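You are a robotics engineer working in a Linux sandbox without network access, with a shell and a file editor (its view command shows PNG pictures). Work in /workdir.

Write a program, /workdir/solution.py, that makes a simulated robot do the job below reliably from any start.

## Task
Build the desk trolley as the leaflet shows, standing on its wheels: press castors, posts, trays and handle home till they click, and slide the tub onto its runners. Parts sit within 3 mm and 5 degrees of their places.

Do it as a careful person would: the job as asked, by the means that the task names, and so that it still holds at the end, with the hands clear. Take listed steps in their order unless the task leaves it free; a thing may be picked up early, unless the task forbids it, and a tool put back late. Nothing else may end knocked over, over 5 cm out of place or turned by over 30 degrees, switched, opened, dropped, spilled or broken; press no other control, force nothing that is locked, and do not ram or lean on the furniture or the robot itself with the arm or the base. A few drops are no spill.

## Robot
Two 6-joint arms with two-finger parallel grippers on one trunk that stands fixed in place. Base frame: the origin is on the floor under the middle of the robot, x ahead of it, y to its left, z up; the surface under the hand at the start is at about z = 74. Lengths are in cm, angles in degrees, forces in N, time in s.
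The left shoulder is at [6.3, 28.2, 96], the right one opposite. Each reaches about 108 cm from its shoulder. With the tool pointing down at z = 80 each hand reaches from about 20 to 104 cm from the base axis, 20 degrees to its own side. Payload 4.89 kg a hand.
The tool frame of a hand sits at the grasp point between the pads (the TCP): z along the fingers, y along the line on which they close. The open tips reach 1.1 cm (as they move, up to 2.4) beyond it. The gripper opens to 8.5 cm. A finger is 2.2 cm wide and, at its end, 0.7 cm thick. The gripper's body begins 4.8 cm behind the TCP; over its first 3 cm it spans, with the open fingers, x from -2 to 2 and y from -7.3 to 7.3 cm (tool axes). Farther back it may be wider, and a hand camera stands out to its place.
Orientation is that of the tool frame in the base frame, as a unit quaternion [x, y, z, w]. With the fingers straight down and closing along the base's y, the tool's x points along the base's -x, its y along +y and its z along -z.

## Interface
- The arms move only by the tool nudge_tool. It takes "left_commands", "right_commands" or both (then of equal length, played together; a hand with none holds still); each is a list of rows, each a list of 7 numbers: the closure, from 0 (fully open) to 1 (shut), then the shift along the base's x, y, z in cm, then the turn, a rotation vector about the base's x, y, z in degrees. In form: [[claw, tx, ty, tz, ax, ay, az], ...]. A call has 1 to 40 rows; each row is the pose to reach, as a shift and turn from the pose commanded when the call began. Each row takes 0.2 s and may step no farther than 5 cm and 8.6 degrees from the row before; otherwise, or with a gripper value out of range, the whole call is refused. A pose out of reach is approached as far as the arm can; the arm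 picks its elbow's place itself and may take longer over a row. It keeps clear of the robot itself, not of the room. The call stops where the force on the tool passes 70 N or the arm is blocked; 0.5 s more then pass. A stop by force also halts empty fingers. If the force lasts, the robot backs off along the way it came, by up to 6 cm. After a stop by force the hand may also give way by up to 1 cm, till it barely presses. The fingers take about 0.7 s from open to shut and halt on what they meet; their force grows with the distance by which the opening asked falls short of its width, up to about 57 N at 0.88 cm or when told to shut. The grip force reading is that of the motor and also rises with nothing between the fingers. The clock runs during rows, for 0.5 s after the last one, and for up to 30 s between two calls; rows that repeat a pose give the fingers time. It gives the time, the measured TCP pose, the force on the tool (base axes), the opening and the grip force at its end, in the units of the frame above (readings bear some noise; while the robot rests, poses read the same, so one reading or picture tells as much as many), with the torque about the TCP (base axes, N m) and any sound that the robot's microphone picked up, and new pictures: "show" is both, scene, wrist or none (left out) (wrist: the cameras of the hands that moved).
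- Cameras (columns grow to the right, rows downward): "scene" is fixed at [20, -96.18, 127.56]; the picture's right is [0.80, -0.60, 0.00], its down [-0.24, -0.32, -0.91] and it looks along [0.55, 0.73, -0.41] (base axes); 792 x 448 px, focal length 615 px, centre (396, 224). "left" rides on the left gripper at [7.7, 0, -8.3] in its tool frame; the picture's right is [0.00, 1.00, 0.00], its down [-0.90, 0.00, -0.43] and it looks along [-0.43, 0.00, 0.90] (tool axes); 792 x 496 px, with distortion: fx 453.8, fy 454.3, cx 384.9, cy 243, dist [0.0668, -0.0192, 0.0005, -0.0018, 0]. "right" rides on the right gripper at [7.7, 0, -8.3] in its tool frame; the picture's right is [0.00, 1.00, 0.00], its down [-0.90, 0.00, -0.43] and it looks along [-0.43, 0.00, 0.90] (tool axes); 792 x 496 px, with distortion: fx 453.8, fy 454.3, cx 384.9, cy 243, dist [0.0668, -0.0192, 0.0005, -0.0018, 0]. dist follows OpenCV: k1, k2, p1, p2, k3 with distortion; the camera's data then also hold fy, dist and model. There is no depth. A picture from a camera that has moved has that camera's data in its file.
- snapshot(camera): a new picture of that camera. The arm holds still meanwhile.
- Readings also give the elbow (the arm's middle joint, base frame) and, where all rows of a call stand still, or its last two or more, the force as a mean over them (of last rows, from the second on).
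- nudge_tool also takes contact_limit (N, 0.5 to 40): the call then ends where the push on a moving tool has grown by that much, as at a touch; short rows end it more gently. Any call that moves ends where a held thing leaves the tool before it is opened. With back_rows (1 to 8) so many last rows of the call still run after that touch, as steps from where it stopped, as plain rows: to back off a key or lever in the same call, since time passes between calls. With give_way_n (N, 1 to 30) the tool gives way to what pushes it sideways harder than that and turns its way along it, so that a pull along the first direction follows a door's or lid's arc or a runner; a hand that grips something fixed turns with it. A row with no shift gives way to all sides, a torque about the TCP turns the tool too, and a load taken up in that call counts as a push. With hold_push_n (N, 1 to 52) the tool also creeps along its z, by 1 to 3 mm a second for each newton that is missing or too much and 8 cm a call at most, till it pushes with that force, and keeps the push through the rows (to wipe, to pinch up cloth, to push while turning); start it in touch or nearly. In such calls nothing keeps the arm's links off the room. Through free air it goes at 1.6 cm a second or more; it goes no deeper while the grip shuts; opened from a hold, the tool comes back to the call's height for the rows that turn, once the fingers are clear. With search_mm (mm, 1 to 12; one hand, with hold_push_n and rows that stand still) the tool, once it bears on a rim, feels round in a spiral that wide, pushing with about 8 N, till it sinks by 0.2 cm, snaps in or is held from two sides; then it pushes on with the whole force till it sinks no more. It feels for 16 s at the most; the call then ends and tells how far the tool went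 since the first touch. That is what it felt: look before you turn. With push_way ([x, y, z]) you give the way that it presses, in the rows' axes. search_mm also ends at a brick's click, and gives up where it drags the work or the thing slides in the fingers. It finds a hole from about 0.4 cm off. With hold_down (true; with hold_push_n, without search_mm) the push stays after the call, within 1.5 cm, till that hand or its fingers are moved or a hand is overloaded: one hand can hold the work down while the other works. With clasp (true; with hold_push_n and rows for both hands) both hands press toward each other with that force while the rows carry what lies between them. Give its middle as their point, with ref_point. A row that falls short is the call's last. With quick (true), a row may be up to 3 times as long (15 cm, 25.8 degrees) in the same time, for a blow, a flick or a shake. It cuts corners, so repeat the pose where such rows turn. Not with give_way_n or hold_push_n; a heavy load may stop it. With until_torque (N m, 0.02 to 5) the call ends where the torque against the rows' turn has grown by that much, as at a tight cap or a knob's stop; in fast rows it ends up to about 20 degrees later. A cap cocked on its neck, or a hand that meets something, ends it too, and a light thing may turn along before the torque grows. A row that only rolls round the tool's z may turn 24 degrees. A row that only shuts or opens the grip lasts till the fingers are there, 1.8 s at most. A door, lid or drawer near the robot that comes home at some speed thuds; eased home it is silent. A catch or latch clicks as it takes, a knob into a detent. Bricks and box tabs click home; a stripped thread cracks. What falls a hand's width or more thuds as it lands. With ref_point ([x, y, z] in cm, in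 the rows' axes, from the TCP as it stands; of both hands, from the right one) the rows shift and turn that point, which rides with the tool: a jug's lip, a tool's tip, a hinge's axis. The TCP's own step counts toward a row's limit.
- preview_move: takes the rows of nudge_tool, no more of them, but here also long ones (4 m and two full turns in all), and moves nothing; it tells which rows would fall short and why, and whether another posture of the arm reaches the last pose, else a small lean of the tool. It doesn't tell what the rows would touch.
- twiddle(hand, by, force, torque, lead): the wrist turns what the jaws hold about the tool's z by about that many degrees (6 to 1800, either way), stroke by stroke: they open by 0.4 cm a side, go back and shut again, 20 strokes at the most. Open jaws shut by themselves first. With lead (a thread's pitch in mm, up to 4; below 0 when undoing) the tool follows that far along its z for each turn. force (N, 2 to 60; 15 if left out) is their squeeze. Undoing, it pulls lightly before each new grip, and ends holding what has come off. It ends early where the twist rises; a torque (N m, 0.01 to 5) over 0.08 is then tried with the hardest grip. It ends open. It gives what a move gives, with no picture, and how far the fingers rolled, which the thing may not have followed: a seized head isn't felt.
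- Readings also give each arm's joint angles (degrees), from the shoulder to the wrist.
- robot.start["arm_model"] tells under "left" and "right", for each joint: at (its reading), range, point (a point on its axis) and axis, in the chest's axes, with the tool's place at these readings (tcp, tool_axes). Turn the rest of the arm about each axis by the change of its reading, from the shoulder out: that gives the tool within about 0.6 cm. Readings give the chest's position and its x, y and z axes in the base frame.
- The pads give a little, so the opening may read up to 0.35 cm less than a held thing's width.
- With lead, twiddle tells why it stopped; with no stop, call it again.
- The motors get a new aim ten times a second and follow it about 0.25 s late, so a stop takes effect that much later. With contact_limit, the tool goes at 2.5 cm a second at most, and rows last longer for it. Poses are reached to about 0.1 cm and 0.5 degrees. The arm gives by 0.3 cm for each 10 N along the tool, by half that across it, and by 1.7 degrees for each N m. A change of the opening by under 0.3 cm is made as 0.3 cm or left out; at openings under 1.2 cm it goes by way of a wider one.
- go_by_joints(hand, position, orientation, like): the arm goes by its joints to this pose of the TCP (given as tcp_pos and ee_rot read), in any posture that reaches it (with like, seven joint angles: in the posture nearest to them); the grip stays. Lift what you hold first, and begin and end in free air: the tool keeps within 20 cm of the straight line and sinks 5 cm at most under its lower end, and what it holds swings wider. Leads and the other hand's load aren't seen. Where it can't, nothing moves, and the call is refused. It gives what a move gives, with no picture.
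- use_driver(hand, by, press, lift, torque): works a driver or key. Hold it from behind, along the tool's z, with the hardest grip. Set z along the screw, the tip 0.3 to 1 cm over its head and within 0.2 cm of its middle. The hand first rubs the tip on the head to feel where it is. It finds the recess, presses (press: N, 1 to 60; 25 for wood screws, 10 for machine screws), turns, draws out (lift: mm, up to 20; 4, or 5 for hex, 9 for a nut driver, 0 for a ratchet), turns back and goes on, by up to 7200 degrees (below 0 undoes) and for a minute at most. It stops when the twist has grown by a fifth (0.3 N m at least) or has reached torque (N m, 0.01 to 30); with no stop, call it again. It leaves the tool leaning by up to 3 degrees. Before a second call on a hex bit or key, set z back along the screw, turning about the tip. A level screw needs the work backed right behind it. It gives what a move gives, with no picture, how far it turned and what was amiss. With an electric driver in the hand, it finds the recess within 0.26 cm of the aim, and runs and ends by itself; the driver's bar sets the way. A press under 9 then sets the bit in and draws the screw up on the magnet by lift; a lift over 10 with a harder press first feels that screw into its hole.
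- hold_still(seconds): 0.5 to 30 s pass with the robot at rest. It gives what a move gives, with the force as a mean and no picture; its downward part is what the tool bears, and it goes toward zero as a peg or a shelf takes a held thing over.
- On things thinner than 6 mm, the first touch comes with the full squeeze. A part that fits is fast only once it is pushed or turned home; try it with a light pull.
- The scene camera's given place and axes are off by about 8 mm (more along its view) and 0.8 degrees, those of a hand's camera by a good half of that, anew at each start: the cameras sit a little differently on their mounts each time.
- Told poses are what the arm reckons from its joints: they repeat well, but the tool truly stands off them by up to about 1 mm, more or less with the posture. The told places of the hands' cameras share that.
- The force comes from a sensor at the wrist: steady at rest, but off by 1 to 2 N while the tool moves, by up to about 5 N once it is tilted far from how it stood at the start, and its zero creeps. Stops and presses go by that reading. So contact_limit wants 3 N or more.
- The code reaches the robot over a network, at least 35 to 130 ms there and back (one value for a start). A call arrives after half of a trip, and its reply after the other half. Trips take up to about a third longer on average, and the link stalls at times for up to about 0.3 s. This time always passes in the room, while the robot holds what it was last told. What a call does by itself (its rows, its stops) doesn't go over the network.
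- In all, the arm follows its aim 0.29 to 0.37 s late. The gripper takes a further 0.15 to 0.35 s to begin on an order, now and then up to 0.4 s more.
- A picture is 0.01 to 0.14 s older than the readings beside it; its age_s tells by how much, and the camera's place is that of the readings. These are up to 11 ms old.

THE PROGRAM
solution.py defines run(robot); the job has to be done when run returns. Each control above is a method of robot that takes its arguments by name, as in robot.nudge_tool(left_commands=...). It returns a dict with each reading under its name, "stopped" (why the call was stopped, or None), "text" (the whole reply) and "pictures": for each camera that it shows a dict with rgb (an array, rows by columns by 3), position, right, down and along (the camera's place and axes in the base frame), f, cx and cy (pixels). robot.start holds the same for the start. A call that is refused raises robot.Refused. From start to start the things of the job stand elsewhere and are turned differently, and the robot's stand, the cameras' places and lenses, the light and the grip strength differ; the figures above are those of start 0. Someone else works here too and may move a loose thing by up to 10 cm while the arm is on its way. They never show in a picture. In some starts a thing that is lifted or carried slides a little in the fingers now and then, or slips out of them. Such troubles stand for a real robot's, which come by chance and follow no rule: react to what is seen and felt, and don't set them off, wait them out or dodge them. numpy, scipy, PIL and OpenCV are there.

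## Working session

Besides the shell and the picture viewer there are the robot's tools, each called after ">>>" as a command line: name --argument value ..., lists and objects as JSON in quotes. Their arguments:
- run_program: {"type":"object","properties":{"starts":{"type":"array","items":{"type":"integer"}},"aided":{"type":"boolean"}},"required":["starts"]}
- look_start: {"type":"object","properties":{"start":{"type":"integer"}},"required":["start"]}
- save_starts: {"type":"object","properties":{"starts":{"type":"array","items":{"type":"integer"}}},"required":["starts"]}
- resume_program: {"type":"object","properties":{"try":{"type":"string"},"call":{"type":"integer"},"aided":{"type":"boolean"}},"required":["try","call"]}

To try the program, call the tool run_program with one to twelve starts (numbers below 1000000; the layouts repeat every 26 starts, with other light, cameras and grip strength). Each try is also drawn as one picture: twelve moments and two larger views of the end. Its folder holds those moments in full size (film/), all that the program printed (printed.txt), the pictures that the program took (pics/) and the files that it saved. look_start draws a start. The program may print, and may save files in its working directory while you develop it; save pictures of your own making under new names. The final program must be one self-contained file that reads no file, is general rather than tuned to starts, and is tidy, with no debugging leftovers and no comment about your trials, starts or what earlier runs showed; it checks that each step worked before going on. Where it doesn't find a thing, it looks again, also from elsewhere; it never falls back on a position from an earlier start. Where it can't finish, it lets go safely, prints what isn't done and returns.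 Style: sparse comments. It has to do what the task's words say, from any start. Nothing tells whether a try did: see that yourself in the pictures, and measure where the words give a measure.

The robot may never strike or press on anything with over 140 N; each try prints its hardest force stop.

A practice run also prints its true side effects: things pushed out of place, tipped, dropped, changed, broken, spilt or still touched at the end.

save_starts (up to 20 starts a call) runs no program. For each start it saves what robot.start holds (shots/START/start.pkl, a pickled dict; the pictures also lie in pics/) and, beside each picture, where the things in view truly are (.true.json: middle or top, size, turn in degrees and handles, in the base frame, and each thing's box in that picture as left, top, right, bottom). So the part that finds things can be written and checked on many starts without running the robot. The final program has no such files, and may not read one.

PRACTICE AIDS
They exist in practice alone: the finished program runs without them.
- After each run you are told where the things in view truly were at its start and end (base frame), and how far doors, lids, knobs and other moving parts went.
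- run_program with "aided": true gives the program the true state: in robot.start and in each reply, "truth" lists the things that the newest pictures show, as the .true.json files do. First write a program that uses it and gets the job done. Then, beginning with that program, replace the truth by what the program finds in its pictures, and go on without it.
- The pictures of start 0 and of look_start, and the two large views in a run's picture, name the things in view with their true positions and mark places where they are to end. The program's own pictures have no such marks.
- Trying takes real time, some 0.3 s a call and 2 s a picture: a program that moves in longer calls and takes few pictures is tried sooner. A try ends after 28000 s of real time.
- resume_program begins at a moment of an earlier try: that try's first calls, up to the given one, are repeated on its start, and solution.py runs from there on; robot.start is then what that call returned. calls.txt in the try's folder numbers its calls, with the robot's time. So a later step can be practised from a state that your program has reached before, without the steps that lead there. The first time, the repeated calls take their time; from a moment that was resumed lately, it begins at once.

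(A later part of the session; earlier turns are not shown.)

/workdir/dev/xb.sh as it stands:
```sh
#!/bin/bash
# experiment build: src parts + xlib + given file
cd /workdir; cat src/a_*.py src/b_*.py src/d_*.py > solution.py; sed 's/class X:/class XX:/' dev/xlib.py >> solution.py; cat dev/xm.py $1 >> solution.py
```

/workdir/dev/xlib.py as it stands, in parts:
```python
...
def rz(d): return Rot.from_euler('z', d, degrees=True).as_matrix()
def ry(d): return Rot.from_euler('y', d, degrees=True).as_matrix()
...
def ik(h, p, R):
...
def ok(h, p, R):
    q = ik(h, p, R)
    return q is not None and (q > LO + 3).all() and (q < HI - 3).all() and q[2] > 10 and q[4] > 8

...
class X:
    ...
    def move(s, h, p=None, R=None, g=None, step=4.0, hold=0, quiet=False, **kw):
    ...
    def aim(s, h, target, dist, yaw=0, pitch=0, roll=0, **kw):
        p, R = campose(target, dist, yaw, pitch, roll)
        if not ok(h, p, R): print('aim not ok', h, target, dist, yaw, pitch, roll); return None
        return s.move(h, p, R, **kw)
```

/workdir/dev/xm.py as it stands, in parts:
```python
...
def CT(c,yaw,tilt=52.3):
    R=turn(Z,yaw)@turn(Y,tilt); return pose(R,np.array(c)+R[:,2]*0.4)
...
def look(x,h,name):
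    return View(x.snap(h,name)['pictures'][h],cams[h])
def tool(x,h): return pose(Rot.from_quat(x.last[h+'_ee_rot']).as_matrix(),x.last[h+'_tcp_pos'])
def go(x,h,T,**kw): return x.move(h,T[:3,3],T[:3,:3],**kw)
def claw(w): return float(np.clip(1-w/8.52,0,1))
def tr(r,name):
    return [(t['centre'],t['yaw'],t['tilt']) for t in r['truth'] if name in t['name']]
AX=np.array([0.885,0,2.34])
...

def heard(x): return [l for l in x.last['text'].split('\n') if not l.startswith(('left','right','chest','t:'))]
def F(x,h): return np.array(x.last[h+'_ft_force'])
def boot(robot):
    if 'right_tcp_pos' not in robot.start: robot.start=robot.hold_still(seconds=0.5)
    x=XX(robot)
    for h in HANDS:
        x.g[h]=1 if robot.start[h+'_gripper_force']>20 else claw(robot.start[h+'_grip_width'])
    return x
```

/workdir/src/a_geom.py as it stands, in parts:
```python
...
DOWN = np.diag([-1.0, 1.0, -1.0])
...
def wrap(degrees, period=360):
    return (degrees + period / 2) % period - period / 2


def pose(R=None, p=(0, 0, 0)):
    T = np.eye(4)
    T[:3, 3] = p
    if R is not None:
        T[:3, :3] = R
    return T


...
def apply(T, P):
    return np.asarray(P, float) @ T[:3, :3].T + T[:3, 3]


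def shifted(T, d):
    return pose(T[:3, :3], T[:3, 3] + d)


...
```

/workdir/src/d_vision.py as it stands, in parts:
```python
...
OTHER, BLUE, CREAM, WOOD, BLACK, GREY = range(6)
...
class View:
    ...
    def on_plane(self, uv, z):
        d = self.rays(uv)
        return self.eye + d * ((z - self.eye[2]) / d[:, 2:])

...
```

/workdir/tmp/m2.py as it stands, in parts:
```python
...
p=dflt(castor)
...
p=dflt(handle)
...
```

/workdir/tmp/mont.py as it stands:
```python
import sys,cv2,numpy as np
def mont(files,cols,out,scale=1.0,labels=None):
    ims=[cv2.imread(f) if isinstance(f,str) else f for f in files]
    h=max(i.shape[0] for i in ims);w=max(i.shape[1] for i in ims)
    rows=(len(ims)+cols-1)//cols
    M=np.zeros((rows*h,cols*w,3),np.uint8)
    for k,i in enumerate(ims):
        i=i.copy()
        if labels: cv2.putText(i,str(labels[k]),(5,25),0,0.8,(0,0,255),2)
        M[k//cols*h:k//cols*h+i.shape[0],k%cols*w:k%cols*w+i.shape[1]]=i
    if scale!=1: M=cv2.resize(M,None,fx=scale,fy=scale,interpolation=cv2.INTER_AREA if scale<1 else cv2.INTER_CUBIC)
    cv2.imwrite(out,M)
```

View /workdir/runs/012_start0/film.png

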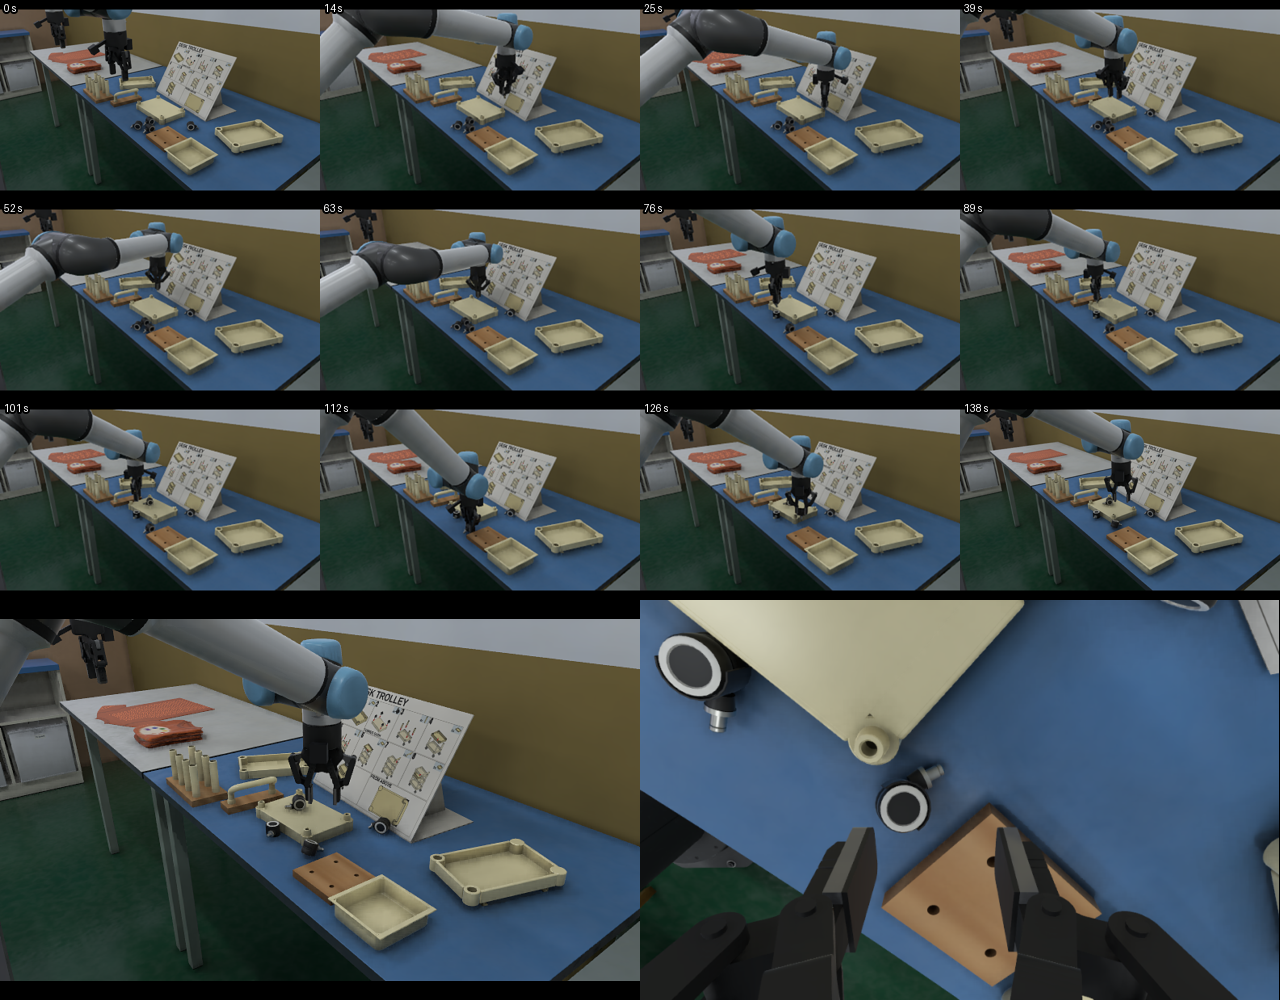

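```bash
cd /workdir; ls runs/012_start0/film runs/012_start0/pics; sed -n 20,34p runs/012_start0/calls.txt; python -c "
import sys,glob,cv2; sys.path.insert(0,'tmp')
from mont import mont
f=sorted(glob.glob('runs/012_start0/film/*.png'))
mont([cv2.imread(x)[130:360,230:520] for x in f[2:5]],3,'tmp/a.png',2)
"
```

```text
runs/012_start0/film:
00_0s.png
01_14s.png
02_25s.png
03_39s.png
04_52s.png
05_63s.png
06_76s.png
07_89s.png
08_101s.png
09_112s.png
10_126s.png
11_138s.png

runs/012_start0/pics:
000_left.json
000_left.png
000_right.json
000_right.png
000_scene.json
000_scene.png
011_right.json
011_right.png
030_right.json
030_right.png
041_right.json
041_right.png
057_right.json
057_right.png
068_right.json
068_right.png
087_right.json
087_right.png
099_right.json
099_right.png
117_right.json
117_right.png
20 29.1 s nudge_tool
21 30.2 s nudge_tool
22 31.3 s nudge_tool
23 33.4 s nudge_tool
24 34.5 s nudge_tool
25 34.5 s snapshot
26 38.9 s nudge_tool
27 40.2 s nudge_tool
28 43.1 s nudge_tool
29 45.3 s nudge_tool
30 46.4 s nudge_tool
31 49.6 s nudge_tool
32 51.7 s nudge_tool
33 51.8 s snapshot
34 52.9 s nudge_tool
```

View /workdir/tmp/a.png

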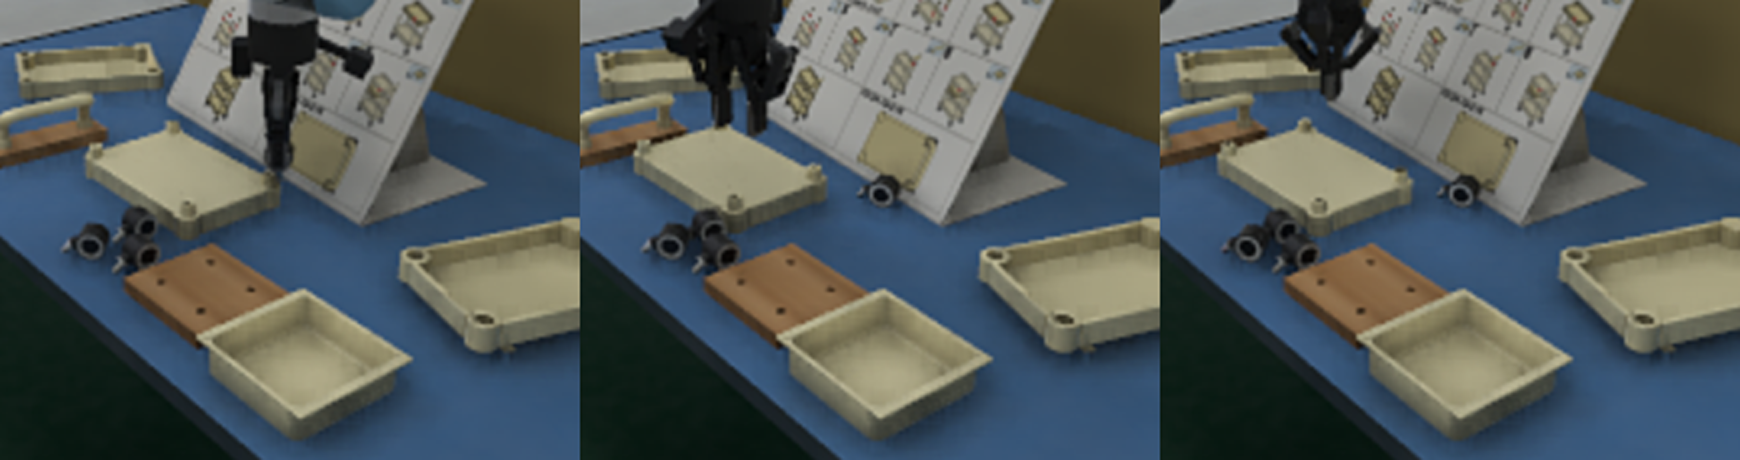

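```bash
cd /workdir; cat > dev/e6.py <<'EOF'
def run(robot):
    x=boot(robot); h='right'
    x.move('left',[50,40,105],DOWN)
    B=np.array([81.45,-11.48])
    cs=[(84.4,-33.4),(63.55,-16.3),(68.85,-17.8),(65.45,-22.8)]
    holes=[((5.7,-9.2),-45,0),((5.7,9.2),30,-20),((-5.7,9.2),135,0),((-5.7,-9.2),-135,0)]
    for n,(c,(d,psi,lean)) in enumerate(zip(cs,holes)):
        for it in range(2):
            if it==0: x.aim(h,[c[0],c[1],75],25,0,0)
            t=min([t for t in tr(robot.snapshot(camera=h),'castor') if t[0][2]<76],key=lambda t:np.hypot(t[0][0]-c[0],t[0][1]-c[1]))
            c,yaw=t[0],t[1]
            C=CT(c,yaw); ax=apply(C,AX)
            k=0 if abs(wrap(yaw))<90 else 180
            G=pose(rz(yaw+k)@DOWN,ax+[0,0,0.9])
            go(x,h,shifted(G,[0,0,7]),g=claw(3.7))
        go(x,h,G,step=2,hold=1)
        x.move(h,g=1,hold=5); print('grip',t,x.last[h+'_grip_width'])
        go(x,h,shifted(G,[0,0,12]))
        hole=np.array([B[0]+d[0],B[1]+d[1],77.92]); R=rz(psi)@ry(lean)@rz(k)@DOWN; u=rz(psi)@[1,0,0]; v=rz(psi)@[0,1,0]; o3=-0.9*R[:,2]
        x.move(h,hole+[0,0,10]+o3,R); x.move(h,hole+[0,0,4.6]+o3,R,hold=1); f0=F(x,h)
        r=robot.snapshot(camera=h); t=[t for t in tr(r,'castor') if t[0][2]>78]; print(t)
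        tilt=t[0][2] if t else 18
        off=-(rz(0)@ry(-tilt)@(np.array([0,0,-1.1])-AX))
        def at(du,dz):
            x.move(h,hole+u*du+[0,0,3.44+dz]+o3,R,hold=1)
            a=tool(x,h)[:3,3]-hole-[0,0,3.44]-o3; f=F(x,h)-f0
            print((round(float(du),2),dz),np.array([a@u,a@v,a[2]]),np.array([f@u,f@v,f[2]]),heard(x))
            return heard(x) or f[2]>45
        o=off[0]
        for du,dz in ((o,0.4),(o,-0.2),(.885,-0.4),(.885,-0.7),(.885,-1.0),(.885,-1.3),(.885,-1.7),(.885,-2.0),(.885,-2.3),(.885,-2.6),(.885,-2.9)):
            if at(du,dz): break
        x.move(h,tool(x,h)[:3,3]); x.move(h,g=claw(4.5),hold=4); x.move(h,x.p[h]+[0,0,8])
        r=robot.snapshot(camera=h); print([t for t in tr(r,'castor') if t[0][2]>76],tr(r,'base'))
EOF
dev/xb.sh dev/e6.py
```

```text
(no output)
```

>>> run_program --starts '[0]' --aided true

```text
start 0: the program crashed; ended at 99 s after 76 calls; force stops 0; side effects: none; picture: runs/013_start0/film.png
truly, at the start (base frame, cm): desk trolley base middle [81.5, -11.5, 75.3], turned -90.0 degrees; small hanging tub middle [68.2, -46.8, 75.8], turned -91.0 degrees; small castor middle [65.5, -22.8, 74.7], turned -5.0 degrees; small castor middle [68.9, -17.8, 74.7], turned -5.0 degrees; small castor middle [84.4, -33.4, 74.7], turned 143.0 degrees; small castor middle [63.6, -16.3, 74.7], turned -46.0 degrees; short post middle [64.3, 33.3, 79.5], turned -92.0 degrees; short post middle [64.1, 28.3, 79.5], turned -92.0 degrees; short post middle [63.9, 23.3, 79.5], turned -92.0 degrees; short post middle [63.7, 18.3, 79.5], turned -92.0 degrees; desk trolley shelf middle [92.6, 27.0, 75.3], turned -26.0 degrees; desk trolley top middle [93.9, -50.8, 75.8], turned 162.0 degrees; small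 push handle middle [74.6, 7.1, 78.3], turned -94.0 degrees; short post middle [69.7, 33.1, 79.5], turned -92.0 degrees; short post middle [69.5, 28.1, 79.5], turned -92.0 degrees; short post middle [69.3, 23.1, 79.5], turned -92.0 degrees
truly, at the end (base frame, cm): 
aim not ok right [84.4, -33.4, 75] 25 0 0 0
grip ([84.4, -33.4, 74.7], 143.0, 52) 2.69
[([87.1, -20.6, 79.5], -45.0, 16)]
(-0.1, 0.4) [-0.09  0.01  0.39] [ 0.14 -0.57  0.4 ] []
(-0.1, -0.2) [-0.07  0.03 -0.22] [ 0.14 -0.57  0.  ] []
(0.89, -0.4) [ 0.87 -0.05 -0.41] [-0.78 -0.21  0.6 ] []
(0.89, -0.7) [ 0.88 -0.04 -0.73] [-0.14  0.28  0.2 ] []
(0.89, -1.0) [ 0.9  -0.04 -0.95] [ 0.35 -0.49  1.5 ] []
(0.89, -1.3) [ 0.95 -0.04 -0.97] [ 0.99 -1.13  5.4 ] []
(0.89, -1.7) [ 1.   -0.01 -1.03] [ 2.05 -2.05 12.  ] []
(0.89, -2.0) [ 0.94 -0.01 -1.07] [-0.78 -4.74 16.2 ] ['heard: snap']
[([87.2, -20.7, 77.5], -42.0, 0)] [([81.5, -11.5, 75.3], -90.0, 180)]
grip ([63.6, -16.3, 74.7], -46.0, 52) 2.71
[([87.4, -2.2, 79.5], 30.0, 24)]
(-0.59, 0.4) [-0.57  0.01  0.4 ] [-0.92 -0.39  0.3 ] []
(-0.59, -0.2) [-0.58 -0.   -0.18] [-0.8   0.81  1.8 ] []
(0.89, -0.4) [ 0.84  0.03 -0.41] [-0.98  0.1  -0.2 ] []
(0.89, -0.7) [ 0.83  0.   -0.68] [-1.1   0.29  0.6 ] []
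(0.89, -1.0) [ 0.87  0.01 -0.92] [-0.46 -0.2   2.6 ] []
(0.89, -1.3) [ 0.93  0.01 -0.95] [-0.11 -0.4   7.  ] []
(0.89, -1.7) [ 1.02  0.02 -0.98] [ 1.06  0.43 13.2 ] []
(0.89, -2.0) [ 1.03  0.02 -0.99] [ 2.21  0.23 16.3 ] []
(0.89, -2.3) [ 1.06  0.03 -1.01] [ 2.51  0.75 20.  ] []
(0.89, -2.6) [ 0.9   0.   -1.02] [-4.44 -0.9  26.3 ] ['heard: snap']
[([87.2, -20.7, 77.5], -42.0, 0), ([87.2, -2.3, 77.5], 30.0, 0)] [([81.5, -11.5, 75.3], -90.0, 180)]
grip ([68.9, -17.8, 74.7], -5.0, 52) 2.69
[([75.8, -2.3, 79.5], 135.0, 17)]
(-0.16, 0.4) [-0.18  0.03  0.36] [ 0.64 -0.64  0.  ] []
(-0.16, -0.2) [-0.19  0.01 -0.22] [ 0.78 -0.07  0.5 ] []
(0.89, -0.4) [ 0.9  -0.02 -0.42] [ 0.35  0.35 -0.4 ] []
(0.89, -0.7) [ 0.91 -0.01 -0.73] [0.21 0.92 0.2 ] []
(0.89, -1.0) [ 0.91 -0.01 -0.97] [0.57 0.57 1.5 ] []
(0.89, -1.3) [ 0.94 -0.02 -0.99] [1.48 1.34 5.9 ] []
(0.89, -1.7) [ 0.94 -0.05 -1.08] [ 2.26  2.83 11.5 ] ['heard: snap']
[] []
Traceback (most recent call last):
  File "solution.py", line 569, in run
    t=min([t for t in tr(robot.snapshot(camera=h),'castor') if t[0][2]<76],key=lambda t:np.hypot(t[0][0]-c[0],t[0][1]-c[1]))
ValueError: min() iterable argument is empty
```

```bash
cd /workdir; tail -4 runs/013_start0/calls.txt; cat > dev/e7.py <<'EOF'
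def run(robot):
    x=boot(robot); h='right'
    B=np.array([81.45,-11.48])
    c,yaw=[65.45,-22.8,74.7],-5; d,psi=(-5.7,-9.2),-135
    ax=apply(CT(c,yaw),AX); G=pose(rz(yaw)@DOWN,ax+[0,0,0.9])
    go(x,h,shifted(G,[0,0,12]),g=claw(3.9)); print(tr(robot.snapshot(camera=h),'castor'))
    go(x,h,G,step=2,hold=1); x.move(h,g=1,hold=5); print('grip',x.last[h+'_grip_width']); go(x,h,shifted(G,[0,0,12]))
    hole=np.array([B[0]+d[0],B[1]+d[1],77.92]); R=rz(psi)@DOWN; u=rz(psi)@[1,0,0]; o3=-0.9*R[:,2]
    x.move(h,hole+[0,0,10]+o3,R)
    for du,dz in ((-.15,0.4),(-.15,-0.2),(.885,-0.4),(.885,-1.0),(.885,-1.7),(.885,-2.3),(.885,-2.9)):
        x.move(h,hole+u*du+[0,0,3.44+dz]+o3,R,hold=1); print(dz,F(x,h),heard(x))
        if heard(x): break
    x.move(h,tool(x,h)[:3,3]); x.move(h,g=claw(4.5),hold=4); x.move(h,x.p[h]+[0,0,10])
    x.move(h,[62,-11,100],DOWN); look(x,h,'edge')
    # drag by pressing on the floor with closed fingers
    x.move(h,[81.45,-11.5,90],rz(90)@DOWN,g=claw(6),hold=3)
    tip=2.35-5.7*(1-np.sqrt(1-((3-0.55)/5.7)**2))
    x.move(h,[81.45,-11.5,76.6+tip+1],hold=1); f0=F(x,h)
    x.move(h,[81.45,-11.5,76.6+tip-0.4],hold=1); print(F(x,h)-f0,tool(x,h)[:3,3])
    x.move(h,x.p[h]+[-5,0,0],step=1,hold=1); print(F(x,h)-f0,tool(x,h)[:3,3],tr(robot.snapshot(camera='scene'),'base'))
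EOF
dev/xb.sh dev/e7.py
```

```text
73 93.2 s snapshot
74 97.6 s nudge_tool
75 98.6 s nudge_tool
76 98.7 s snapshot
```

>>> resume_program --try "013_start0" --call 75 --aided true

```text
start 0: the program ran to its end; ended at 132 s after 19 calls; force stops 1, the hardest at 70 N; side effects: dt base is still touched; picture: runs/014_start0/film.png
truly, at the start (base frame, cm): desk trolley base middle [81.5, -11.5, 75.3], turned -90.0 degrees; small hanging tub middle [68.2, -46.8, 75.8], turned -91.0 degrees; small castor middle [65.5, -22.8, 74.7], turned -5.0 degrees; small castor middle [68.9, -17.8, 74.7], turned -5.0 degrees; small castor middle [84.4, -33.4, 74.7], turned 143.0 degrees; small castor middle [63.6, -16.3, 74.7], turned -46.0 degrees; short post middle [64.3, 33.3, 79.5], turned -92.0 degrees; short post middle [64.1, 28.3, 79.5], turned -92.0 degrees; short post middle [63.9, 23.3, 79.5], turned -92.0 degrees; short post middle [63.7, 18.3, 79.5], turned -92.0 degrees; desk trolley shelf middle [92.6, 27.0, 75.3], turned -26.0 degrees; desk trolley top middle [93.9, -50.8, 75.8], turned 162.0 degrees; small push handle middle [74.6, 7.1, 78.3], turned -94.0 degrees; short post middle [69.7, 33.1, 79.5], turned -92.0 degrees; short post middle [69.5, 28.1, 79.5], turned -92.0 degrees; short post middle [69.3, 23.1, 79.5], turned -92.0 degrees
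truly, at the end (base frame, cm): 
truly, parts that move: small castor hood turns from 0 (shut) to 360 (open) degrees: 4.4 at the start, 4.4 to 4.4 on the way, 4.4 at the end; small castor hood turns from 0 (shut) to 360 (open) degrees: 4.3 at the start, 4.3 to 4.3 on the way, 4.3 at the end
[]
move right [ 68.15 -23.04  76.58] stopped stopped in row 7 (right hand): the force on the tool passed its limit at 70 N (the readings are from after the stop); the commanded pose is now the measured one err [-0.01 -0.01  0.67]
grip 2.71
0.4 [-0.1  0.4  2.3] ['stops so far: 1, the hardest at 70 N']
[-1.  -0.6  9.6] [ 81.59 -11.48  78.45]
[3.2 0.5 8.6] [ 76.63 -11.54  78.45] [([76.9, -11.5, 75.3], -90.0, 180)]
```

```bash
cd /workdir; sed -i "s/'chest','t:'))\]$/'chest','t:','stops so'))]/" dev/xm.py; cat > dev/e7.py <<'EOF'
def run(robot):
    x=boot(robot); h='right'
    B=np.array([81.45,-11.48])
    t=[t for t in tr(robot.snapshot(camera='scene'),'castor') if t[0][2]<76]; print(t)
    c,yaw=t[0][:2]; d,psi=(-5.7,-9.2),-135
    ax=apply(CT(c,yaw),AX); G=pose(rz(yaw)@DOWN,ax+[0,0,0.9])
    go(x,h,shifted(G,[0,0,6]),g=claw(3.9)); look(x,h,'c4')
    go(x,h,G,step=2,hold=1,contact_limit=6); x.move(h,g=1,hold=5); print('grip',x.last[h+'_grip_width']); go(x,h,shifted(G,[0,0,12]))
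    hole=np.array([B[0]+d[0],B[1]+d[1],77.92]); R=rz(psi)@DOWN; u=rz(psi)@[1,0,0]; o3=-0.9*R[:,2]
    x.move(h,hole+[0,0,10]+o3,R)
    for du,dz in ((-.15,0.4),(-.15,-0.2),(.885,-0.4),(.885,-1.0),(.885,-1.7),(.885,-2.3),(.885,-2.9)):
        x.move(h,hole+u*du+[0,0,3.44+dz]+o3,R,hold=1); print(dz,F(x,h),heard(x))
        if heard(x): break
    x.move(h,tool(x,h)[:3,3]); x.move(h,g=claw(4.5),hold=4); x.move(h,x.p[h]+[0,0,10])
    x.move(h,[62,-11,100],DOWN); v=look(x,h,'edge')
    col=v.label[:,385]; rows=np.nonzero(col==BLUE)[0]; print('edge',v.on_plane([(385,rows.min())],74))
    x.move(h,[81.45,-11.5,90],rz(90)@DOWN,g=claw(6),hold=3)
    tip=2.35-5.7*(1-np.sqrt(1-((3-0.55)/5.7)**2))
    x.move(h,[81.45,-11.5,76.6+tip+1],hold=1); f0=F(x,h)
    x.move(h,[81.45,-11.5,76.6+tip-0.4],hold=1); print(F(x,h)-f0,tool(x,h)[:3,3])
    x.move(h,x.p[h]+[-12,0,0],step=1,hold=1); print(F(x,h)-f0,tool(x,h)[:3,3],tr(robot.snapshot(camera='scene'),'base'))
EOF
dev/xb.sh dev/e7.py
```

```text
(no output)
```

>>> resume_program --try "013_start0" --call 75 --aided true

```text
start 0: the program crashed; ended at 99 s after 1 calls; force stops 0; side effects: none; picture: runs/015_start0/film.png
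truly, at the start (base frame, cm): desk trolley base middle [81.5, -11.5, 75.3], turned -90.0 degrees; small hanging tub middle [68.2, -46.8, 75.8], turned -91.0 degrees; small castor middle [65.5, -22.8, 74.7], turned -5.0 degrees; small castor middle [68.9, -17.8, 74.7], turned -5.0 degrees; small castor middle [84.4, -33.4, 74.7], turned 143.0 degrees; small castor middle [63.6, -16.3, 74.7], turned -46.0 degrees; short post middle [64.3, 33.3, 79.5], turned -92.0 degrees; short post middle [64.1, 28.3, 79.5], turned -92.0 degrees; short post middle [63.9, 23.3, 79.5], turned -92.0 degrees; short post middle [63.7, 18.3, 79.5], turned -92.0 degrees; desk trolley shelf middle [92.6, 27.0, 75.3], turned -26.0 degrees; desk trolley top middle [93.9, -50.8, 75.8], turned 162.0 degrees; small push handle middle [74.6, 7.1, 78.3], turned -94.0 degrees; short post middle [69.7, 33.1, 79.5], turned -92.0 degrees; short post middle [69.5, 28.1, 79.5], turned -92.0 degrees; short post middle [69.3, 23.1, 79.5], turned -92.0 degrees
truly, at the end (base frame, cm): 
[]
Traceback (most recent call last):
  File "solution.py", line 564, in run
    c,yaw=t[0][:2]; d,psi=(-5.7,-9.2),-135
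          ~^^^
IndexError: list index out of range
```

View /workdir/runs/015_start0/film.png

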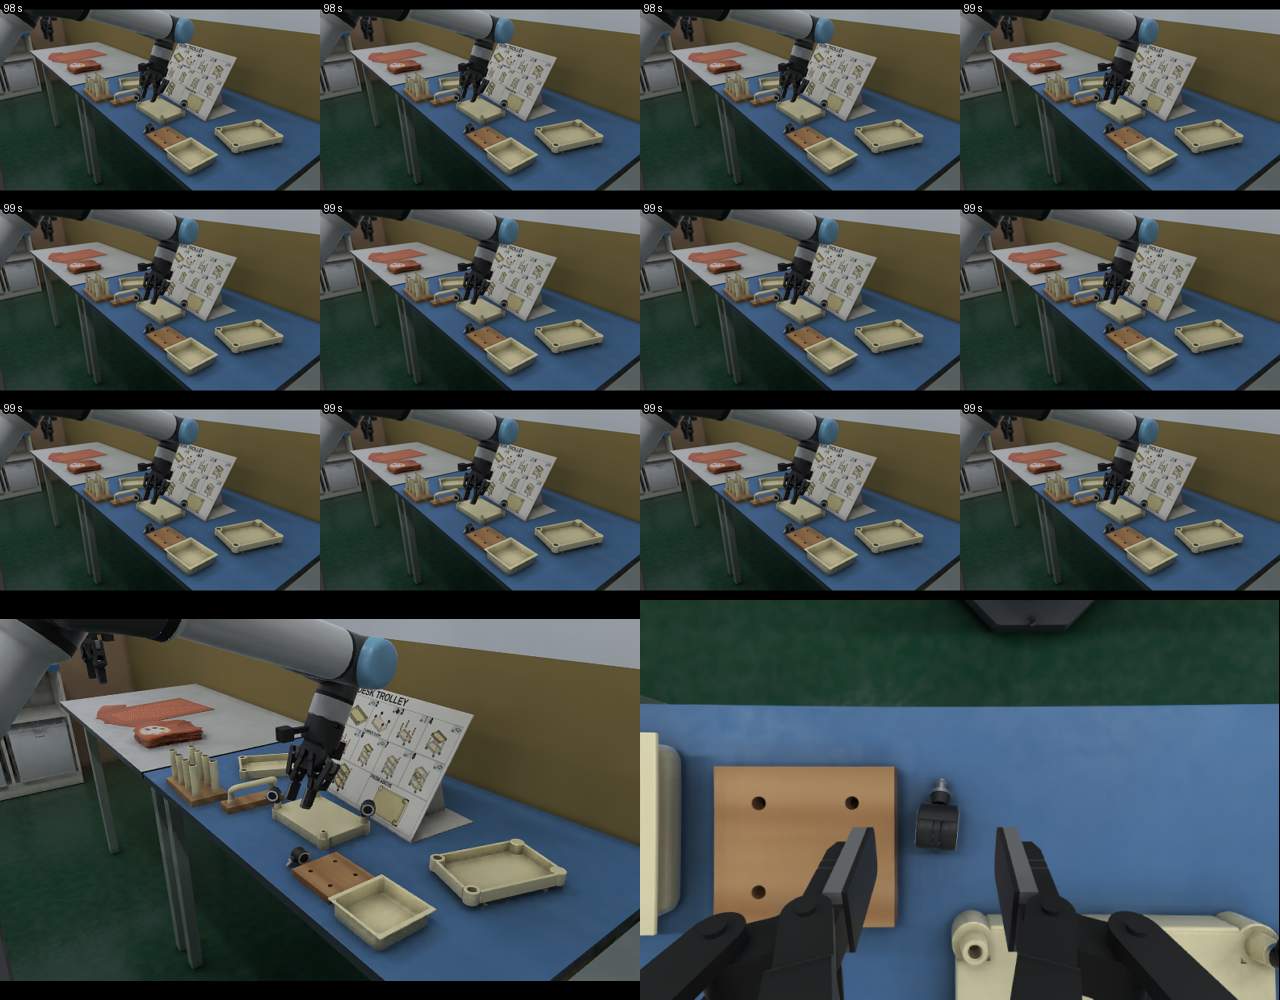

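```bash
cd /workdir; python - <<'EOF'
s=open('dev/e7.py').read()
s=s.replace("t=[t for t in tr(robot.snapshot(camera='scene'),'castor') if t[0][2]<76]; print(t)\n    c,yaw=t[0][:2]","c,yaw=[65.45,-22.8,74.7],-5")
s=s.replace("ax+[0,0,0.9])","ax+[0,0.15,1.5])").replace("claw(3.9)","claw(3.4)").replace("o3=-0.9*","o3=-1.5*")
open('dev/e7.py','w').write(s)
EOF
dev/xb.sh dev/e7.py
```

```text
(no output)
```

>>> resume_program --try "013_start0" --call 75 --aided true

```text
start 0: the program ran to its end; ended at 140 s after 24 calls; force stops 0; side effects: dt base is still touched; picture: runs/016_start0/film.png
truly, at the start (base frame, cm): desk trolley base middle [81.5, -11.5, 75.3], turned -90.0 degrees; small hanging tub middle [68.2, -46.8, 75.8], turned -91.0 degrees; small castor middle [65.5, -22.8, 74.7], turned -5.0 degrees; small castor middle [68.9, -17.8, 74.7], turned -5.0 degrees; small castor middle [84.4, -33.4, 74.7], turned 143.0 degrees; small castor middle [63.6, -16.3, 74.7], turned -46.0 degrees; short post middle [64.3, 33.3, 79.5], turned -92.0 degrees; short post middle [64.1, 28.3, 79.5], turned -92.0 degrees; short post middle [63.9, 23.3, 79.5], turned -92.0 degrees; short post middle [63.7, 18.3, 79.5], turned -92.0 degrees; desk trolley shelf middle [92.6, 27.0, 75.3], turned -26.0 degrees; desk trolley top middle [93.9, -50.8, 75.8], turned 162.0 degrees; small push handle middle [74.6, 7.1, 78.3], turned -94.0 degrees; short post middle [69.7, 33.1, 79.5], turned -92.0 degrees; short post middle [69.5, 28.1, 79.5], turned -92.0 degrees; short post middle [69.3, 23.1, 79.5], turned -92.0 degrees
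truly, at the end (base frame, cm): desk trolley base middle [69.9, -11.4, 75.3], turned -90.0 degrees; small hanging tub middle [68.2, -46.8, 75.8], turned -91.0 degrees; short post middle [64.3, 33.3, 79.5], turned -92.0 degrees; short post middle [64.1, 28.3, 79.5], turned -92.0 degrees; short post middle [63.9, 23.3, 79.5], turned -92.0 degrees; short post middle [63.7, 18.3, 79.5], turned -92.0 degrees; desk trolley shelf middle [92.6, 27.0, 75.3], turned -26.0 degrees; desk trolley top middle [93.9, -50.8, 75.8], turned 162.0 degrees; small push handle middle [74.6, 7.1, 78.3], turned -94.0 degrees; short post middle [69.7, 33.1, 79.5], turned -92.0 degrees; short post middle [69.5, 28.1, 79.5], turned -92.0 degrees; short post middle [69.3, 23.1, 79.5], turned -92.0 degrees; short post middle [69.1, 18.1, 79.5], turned -92.0 degrees; small castor hood middle [63.7, -21.1, 79.5], turned to 5.5 degrees (shut 0.0, open 360.0); small castor hood middle [63.7, -1.7, 79.5], turned to 4.5 degrees (shut 0.0, open 360.0); small castor wheel middle [63.6, -21.3, 80.2], turned to 51.1 degrees (shut 0.0, open 360.0)
truly, parts that move: small castor wheel turns from 0 (shut) to 360 (open) degrees: 67.4 at the start, 50.2 to 67.4 on the way, 51.1 at the end; small castor hood turns from 0 (shut) to 360 (open) degrees: 2.2 at the start, -5.2 to 5.6 on the way, 5.5 at the end; small castor wheel turns from 0 (shut) to 360 (open) degrees: 51.1 at the start, 51.1 to 51.1 on the way, 51.1 at the end; small castor wheel turns from 0 (shut) to 360 (open) degrees: 50.8 at the start, 50.8 to 50.8 on the way, 50.8 at the end; small castor hood turns from 0 (shut) to 360 (open) degrees: 5.5 at the start, 5.5 to 5.5 on the way, 5.5 at the end; small castor hood turns from 0 (shut) to 360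 (open) degrees: 4.5 at the start, 4.5 to 4.5 on the way, 4.5 at the end
grip 2.69
0.4 [ 0.1  0.  -0.2] []
-0.2 [ 0.1  0.2 -0.3] []
-0.4 [-0.1  0.7 -0.3] []
-1.0 [ 0.8 -0.2  1.5] []
-1.7 [-2.7 -1.2 14.5] []
-2.3 [-4.1  1.2 24.9] ['heard: snap']
edge [[ 59.23 -10.38  74.  ]]
[-3.4 -1.2 12.3] [ 81.52 -11.53  78.52]
[ 3.3 -1.   8.4] [ 69.67 -11.47  78.51] [([69.9, -11.4, 75.3], -90.0, 180)]
```

```bash
cd /workdir; cat > dev/e8.py <<'EOF'
def show(robot,tag):
    r=robot.snapshot(camera='scene'); print(tag,tr(r,'base'),[t for t in tr(r,'post') if t[0][2]>81],[t for t in tr(r,'shelf') if t[0][2]>77])
    cv2.imwrite(tag+'.png',r['pictures']['scene']['rgb'][...,::-1]); return r
def run(robot):
    x=boot(robot); h='right'
    x.move(h,x.p[h]+[-7.3,0,-0.45],step=1,hold=1); x.move(h,x.p[h]+[0,0,14]); r=show(robot,'dragged')
    b=np.array(tr(r,'base')[0][0]); wall=b[0]-6.85
    R0=ry(-90)@DOWN@rz(90); R1=ry(-90)@DOWN@rz(-90)
    print(ik(h,[wall,b[1],75.3],R0),ik(h,[wall,b[1],75.3],R1))
    x.move(h,[48,b[1],92],R0,g=claw(5)); x.move(h,[48,b[1],75.3]); x.move(h,[wall+0.3,b[1],75.3],step=2,hold=1); f0=F(x,h); look(x,h,'f_at')
    x.move(h,g=1,hold=6); print('clamp',x.last[h+'_grip_width'],F(x,h)-f0); show(robot,'clamped')
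    x.move(h,x.p[h]+[-2,0,18]); print('lift',F(x,h)-f0); show(robot,'lifted'); look(x,h,'f_lift')
    x.move(h,R=ry(-90)@DOWN); show(robot,'half'); x.move(h,R=R1); show(robot,'rolled'); look(x,h,'f_rolled')
    x.move(h,[65,b[1],84],hold=1); f0=F(x,h); show(robot,'over')
    for z in (81.2,80.9,80.6,80.4,80.2):
        x.move(h,[65,b[1],z],hold=1); print(z,F(x,h)-f0,tool(x,h)[:3,3],x.last[h+'_torque'])
    x.move(h,[65,b[1],80.45],hold=1); show(robot,'down')
    x.move(h,g=claw(4),hold=5); show(robot,'free'); x.move(h,x.p[h]+[-8,0,0]); show(robot,'away'); robot.hold_still(seconds=3); show(robot,'later')
    x.move(h,[50,-30,100],DOWN)
EOF
dev/xb.sh dev/e8.py; tail -1 runs/016_start0/calls.txt
```

```text
99 139.9 s snapshot
```

>>> resume_program --try "016_start0" --call 98 --aided true

```text
start 0: the program ran to its end; ended at 189 s after 35 calls; force stops 0; side effects: dt base on the floor; dt castor1 on the floor; dt castor2 on the floor; picture: runs/017_start0/film.png
truly, at the start (base frame, cm): desk trolley base middle [81.5, -11.5, 75.3], turned -90.0 degrees; small hanging tub middle [68.2, -46.8, 75.8], turned -91.0 degrees; small castor middle [65.5, -22.8, 74.7], turned -5.0 degrees; small castor middle [68.9, -17.8, 74.7], turned -5.0 degrees; small castor middle [84.4, -33.4, 74.7], turned 143.0 degrees; small castor middle [63.6, -16.3, 74.7], turned -46.0 degrees; short post middle [64.3, 33.3, 79.5], turned -92.0 degrees; short post middle [64.1, 28.3, 79.5], turned -92.0 degrees; short post middle [63.9, 23.3, 79.5], turned -92.0 degrees; short post middle [63.7, 18.3, 79.5], turned -92.0 degrees; desk trolley shelf middle [92.6, 27.0, 75.3], turned -26.0 degrees; desk trolley top middle [93.9, -50.8, 75.8], turned 162.0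 degrees; small push handle middle [74.6, 7.1, 78.3], turned -94.0 degrees; short post middle [69.7, 33.1, 79.5], turned -92.0 degrees; short post middle [69.5, 28.1, 79.5], turned -92.0 degrees; short post middle [69.3, 23.1, 79.5], turned -92.0 degrees
truly, at the end (base frame, cm): desk trolley base middle [32.1, -21.1, 7.2], turned 46.0 degrees; small hanging tub middle [68.2, -46.8, 75.8], turned -91.0 degrees; short post middle [64.3, 33.3, 79.5], turned -92.0 degrees; short post middle [64.1, 28.3, 79.5], turned -92.0 degrees; short post middle [63.9, 23.3, 79.5], turned -92.0 degrees; short post middle [63.7, 18.3, 79.5], turned -92.0 degrees; desk trolley shelf middle [92.6, 27.0, 75.3], turned -26.0 degrees; desk trolley top middle [93.9, -50.8, 75.8], turned 162.0 degrees; small push handle middle [74.6, 7.1, 78.3], turned -94.0 degrees; short post middle [69.7, 33.1, 79.5], turned -92.0 degrees; short post middle [69.5, 28.1, 79.5], turned -92.0 degrees; short post middle [69.3, 23.1, 79.5], turned -92.0 degrees; short post middle [69.1, 18.1, 79.5], turned -92.0 degrees; castor block middle [69.5, -32.0, 74.8], turned -90.0 degrees; post block middle [66.7, 25.7, 74.9], turned -92.0 degrees
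truly, parts that move: small castor wheel turns from 0 (shut) to 360 (open) degrees: 67.4 at the start, 32.1 to 67.4 on the way, 32.2 at the end; small castor hood turns from 0 (shut) to 360 (open) degrees: 2.2 at the start, 1.2 to 21.6 on the way, 21.6 at the end; small castor wheel turns from 0 (shut) to 360 (open) degrees: 51.1 at the start, 51.1 to 51.1 on the way, 51.1 at the end; small castor wheel turns from 0 (shut) to 360 (open) degrees: 50.8 at the start, 50.8 to 50.8 on the way, 50.8 at the end; small castor hood turns from 0 (shut) to 360 (open) degrees: -5.2 at the start, -5.2 to -5.2 on the way, -5.2 at the end; small castor hood turns from 0 (shut) to 360 (open) degrees: 5.5 at the start, 5.5 to 5.5 on the way, 5.5 at the end; small castor hood turns from 0 (shut) to 360 (open) degrees: 5.5 at the start, 5.5 to 5.5 on the way, 5.5 at the end; small castor hood turns from 0 (shut) to 360 (open) degrees: 4.5 at the start, 4.5 to 4.5 on the way, 4.5 at the end
move right [ 62.39 -11.47  92.07] stopped stopped in row 3 (right hand): the held thing left the tool; the commanded pose is now the measured one err [-0.2  -0.05 -5.72]
dragged [([62.5, -11.4, 75.3], -90.0, 180)] [] []
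[ 30.57  78.77 107.39 276.17 120.57  90.  ] [ 30.57  78.77 107.39 276.17 120.57 -90.  ]
move right [ 48.  -11.4  75.3] stopped None err [ 0.    0.1  15.55]
move right [ 55.95 -11.4   75.3 ] stopped None err [-6.51  0.25 13.06]
clamp 0.0 [ 0.   0.1 -0.1]
clamped [([62.5, -11.4, 75.3], -90.0, 180)] [] []
lift [ 0.2  0.1 -0.1]
lifted [([62.5, -11.4, 75.3], -90.0, 180)] [] []
half [([62.5, -11.4, 75.3], -90.0, 180)] [] []
rolled [([62.5, -11.4, 75.3], -90.0, 180)] [] []
over [([62.5, -11.4, 75.3], -90.0, 180)] [] []
81.2 [-12.1  -0.8  23.5] [ 64.48 -11.41  81.85] [0.01, 2.84, 0.0]
80.9 [-10.9  -0.3  32.3] [ 64.51 -11.41  81.81] [-0.04, 3.18, 0.02]
80.6 [-9.5 -0.2 40.4] [ 64.55 -11.4   81.81] [-0.06, 3.45, 0.05]
80.4 [-10.4   0.3  44.1] [ 64.53 -11.44  81.74] [-0.05, 3.7, -0.03]
80.2 [-11.9  -0.1  46.6] [ 64.39 -11.43  81.61] [-0.04, 3.87, 0.04]
down [([61.6, -11.5, 76.6], -90.0, 152)] [] []
free [([60.7, -11.4, 75.6], -90.0, 165)] [] []
away [([56.3, -11.6, 71.2], -89.0, 122)] [] []
later [([56.2, -11.6, 71.2], -89.0, 122)] [] []
```

```bash
cd /workdir
python - <<'EOF'
import pickle,numpy as np
exec(open('dev/xlib.py').read())
np.set_printoptions(precision=1,suppress=True,linewidth=160)
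d=pickle.load(open('shots/0/start.pkl','rb'))
for j in d['arm_model']['right']['joints'] if isinstance(d['arm_model']['right'],dict) and 'joints' in d['arm_model']['right'] else [d['arm_model']['right']]: print(j)
R0=ry(-90)@DOWN@rz(90)
print(ik('right',[48,-11.4,90.85],R0),ik('right',[49.44,-11.15,88.36],R0))
for h in ('left','right'):
  for e in (54.2,59.2,64.2):
    for y in (-21.5,-11.5,-1.5):
        print(h,e,y,[ (yaw,)+tuple(ik(h,np.array([e-3,y,75.3])-rz(yaw)@[4,0,0],rz(yaw)@R0)[[2,3,4]].round().astype(int).tolist()) for yaw in (-40,-20,0,20,40)])
EOF
```

```text
{'at': [9.63, 10.83, 0.0, 99.77, 110.62, 89.99, 9.63], 'range': [[-170.0, 170.0], [-95.0, 112.0], [0.0, 0.0], [2.0, 164.0], [-66.0, 273.0], [-170.0, 170.0], [-175.0, 175.0]], 'point': [[6.0, -42.0, 0.0], [3.69, -28.39, 0.0], [3.69, -28.39, 0.0], [13.76, -39.97, 41.74], [49.93, -33.84, 27.95], [47.81, -21.32, 27.95], [57.67, -19.64, 17.95]], 'axis': [[0.0, 0.0, 1.0], [-0.1673, 0.9859, 0.0], [0.0, 0.0, 0.0], [-0.1673, 0.9859, 0.0], [0.1673, -0.9859, 0.0], [-0.9859, -0.1673, -0.0002], [0.0002, 0.0001, -1.0]], 'slides': [False, False, False, False, False, False, False], 'tcp': [57.67, -19.64, 3.75], 'tool_axes': [[-1.0, 0.0, -0.0002], [0.0, 1.0, 0.0001], [0.0002, 0.0001, -1.0]]}
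[ 37.6  55.6 127.7 273.4 127.6  90. ] [ 36.4  59.7 124.5 274.2 126.4  90. ]Traceback (most recent call last):
  File "<stdin>", line 11, in <module>
TypeError: 'NoneType' object is not subscriptable
```

```bash
cd /workdir; python - <<'EOF'
import pickle,numpy as np
exec(open('dev/xlib.py').read())
R0=ry(-90)@DOWN@rz(90)
def f(h,p,R):
    q=ik(h,p,R); return '   none    ' if q is None else '%3d %3d %3d%s'%(q[2],q[3],q[4],'*' if ok(h,p,R) else ' ')
for h in ('left','right'):
  for e in (54.2,59.2,64.2):
    for y in (-21.5,-11.5,-1.5):
        print(h,e,y,' | '.join(f(h,np.array([e-3,y,75.3])-rz(yaw)@[4,0,0],rz(yaw)@R0) for yaw in (-40,-20,0,20,40)))
EOF
```

```text
left 54.2 -21.5  89 258  97* |  78 250 127* |  58 236 153* |  20 213 175  |    none    
left 54.2 -11.5 103 271  87  |  95 264 120* |  80 251 148* |  58 235 171  |  46  32 168 
left 54.2 -1.5 114 284  74  | 108 277 110  |  96 265 141* |  79 251 166* |  73  47 172 
left 59.2 -21.5  84 255  93* |  74 247 123* |  54 233 149* |   0 202 172  |    none    
left 59.2 -11.5  98 267  83* |  91 260 116* |  76 248 144* |  53 232 167  |  40  29 171 
left 59.2 -1.5 109 278  71  | 105 273 106  |  93 262 137* |  75 248 162* |  68  45 176 
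left 64.2 -21.5  79 250  89* |  69 243 119* |  49 230 145* |    none     |    none    
left 64.2 -11.5  93 262  80* |  87 256 111* |  72 245 140* |  47 229 164* |  31  24 174 
left 64.2 -1.5 104 272  68  | 100 269 102* |  89 258 132* |  71 244 158* |  62  41 179 
right 54.2 -21.5  99 267 171  | 113 283 145  | 124 299 110  | 129 310  61  | 127 305  21 
right 54.2 -11.5  84 254 179  | 100 269 157* | 114 284 128  | 122 296  89  | 124 299  47 
right 54.2 -1.5  79  51 174  |  85 255 165* | 101 269 139* | 112 282 106  | 117 288  69 
right 59.2 -21.5  94 263 167  | 109 278 141  | 120 292 106  | 124 300  63  | 121 295  26 
right 59.2 -11.5  79 250 175  |  97 265 152* | 110 279 123  | 118 290  86  | 118 290  47 
right 59.2 -1.5  75  48 177  |  81 252 160* |  97 266 134* | 108 277 102  | 112 281  66 
right 64.2 -21.5  89 258 163* | 104 273 137  | 115 285 103  | 119 291  64  | 115 286  30 
right 64.2 -11.5  74 246 172  |  92 261 148* | 106 274 119  | 113 283  83  | 112 282  48 
right 64.2 -1.5  53 232 178  |  76 248 156* |  93 262 130* | 103 272  98  | 106 275  64 
```

```bash
cd /workdir; python - <<'EOF'
s=open('dev/e8.py').read()
s=s.replace("r=show(robot,'dragged')","x.move(h,[55,-40,100],DOWN); h='left'; r=show(robot,'dragged')")
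s=s.replace("x.move(h,[48,b[1],92],R0,g=claw(5));","x.move(h,[52,b[1],98],R0,g=claw(5)); x.move(h,[49,b[1],90]);")
s=s.replace("x.move(h,[48,b[1],75.3]); x.move(h,[wall+0.3,b[1],75.3],step=2,hold=1);","x.move(h,[50,b[1],75.3]); x.move(h,[wall+0.3,b[1],75.3],step=2,hold=1,contact_limit=6);")
s=s.replace("show(robot,'clamped')","show(robot,'clamped')\n    if not 2.2<x.last[h+'_grip_width']<2.9: return")
s=s.replace("x.move(h,[50,-30,100],DOWN)","x.move(h,x.p[h]+[-4,0,18]); x.move(h,[52,20,102],DOWN)")
open('dev/e8.py','w').write(s)
EOF
dev/xb.sh dev/e8.py
```

```text
(no output)
```

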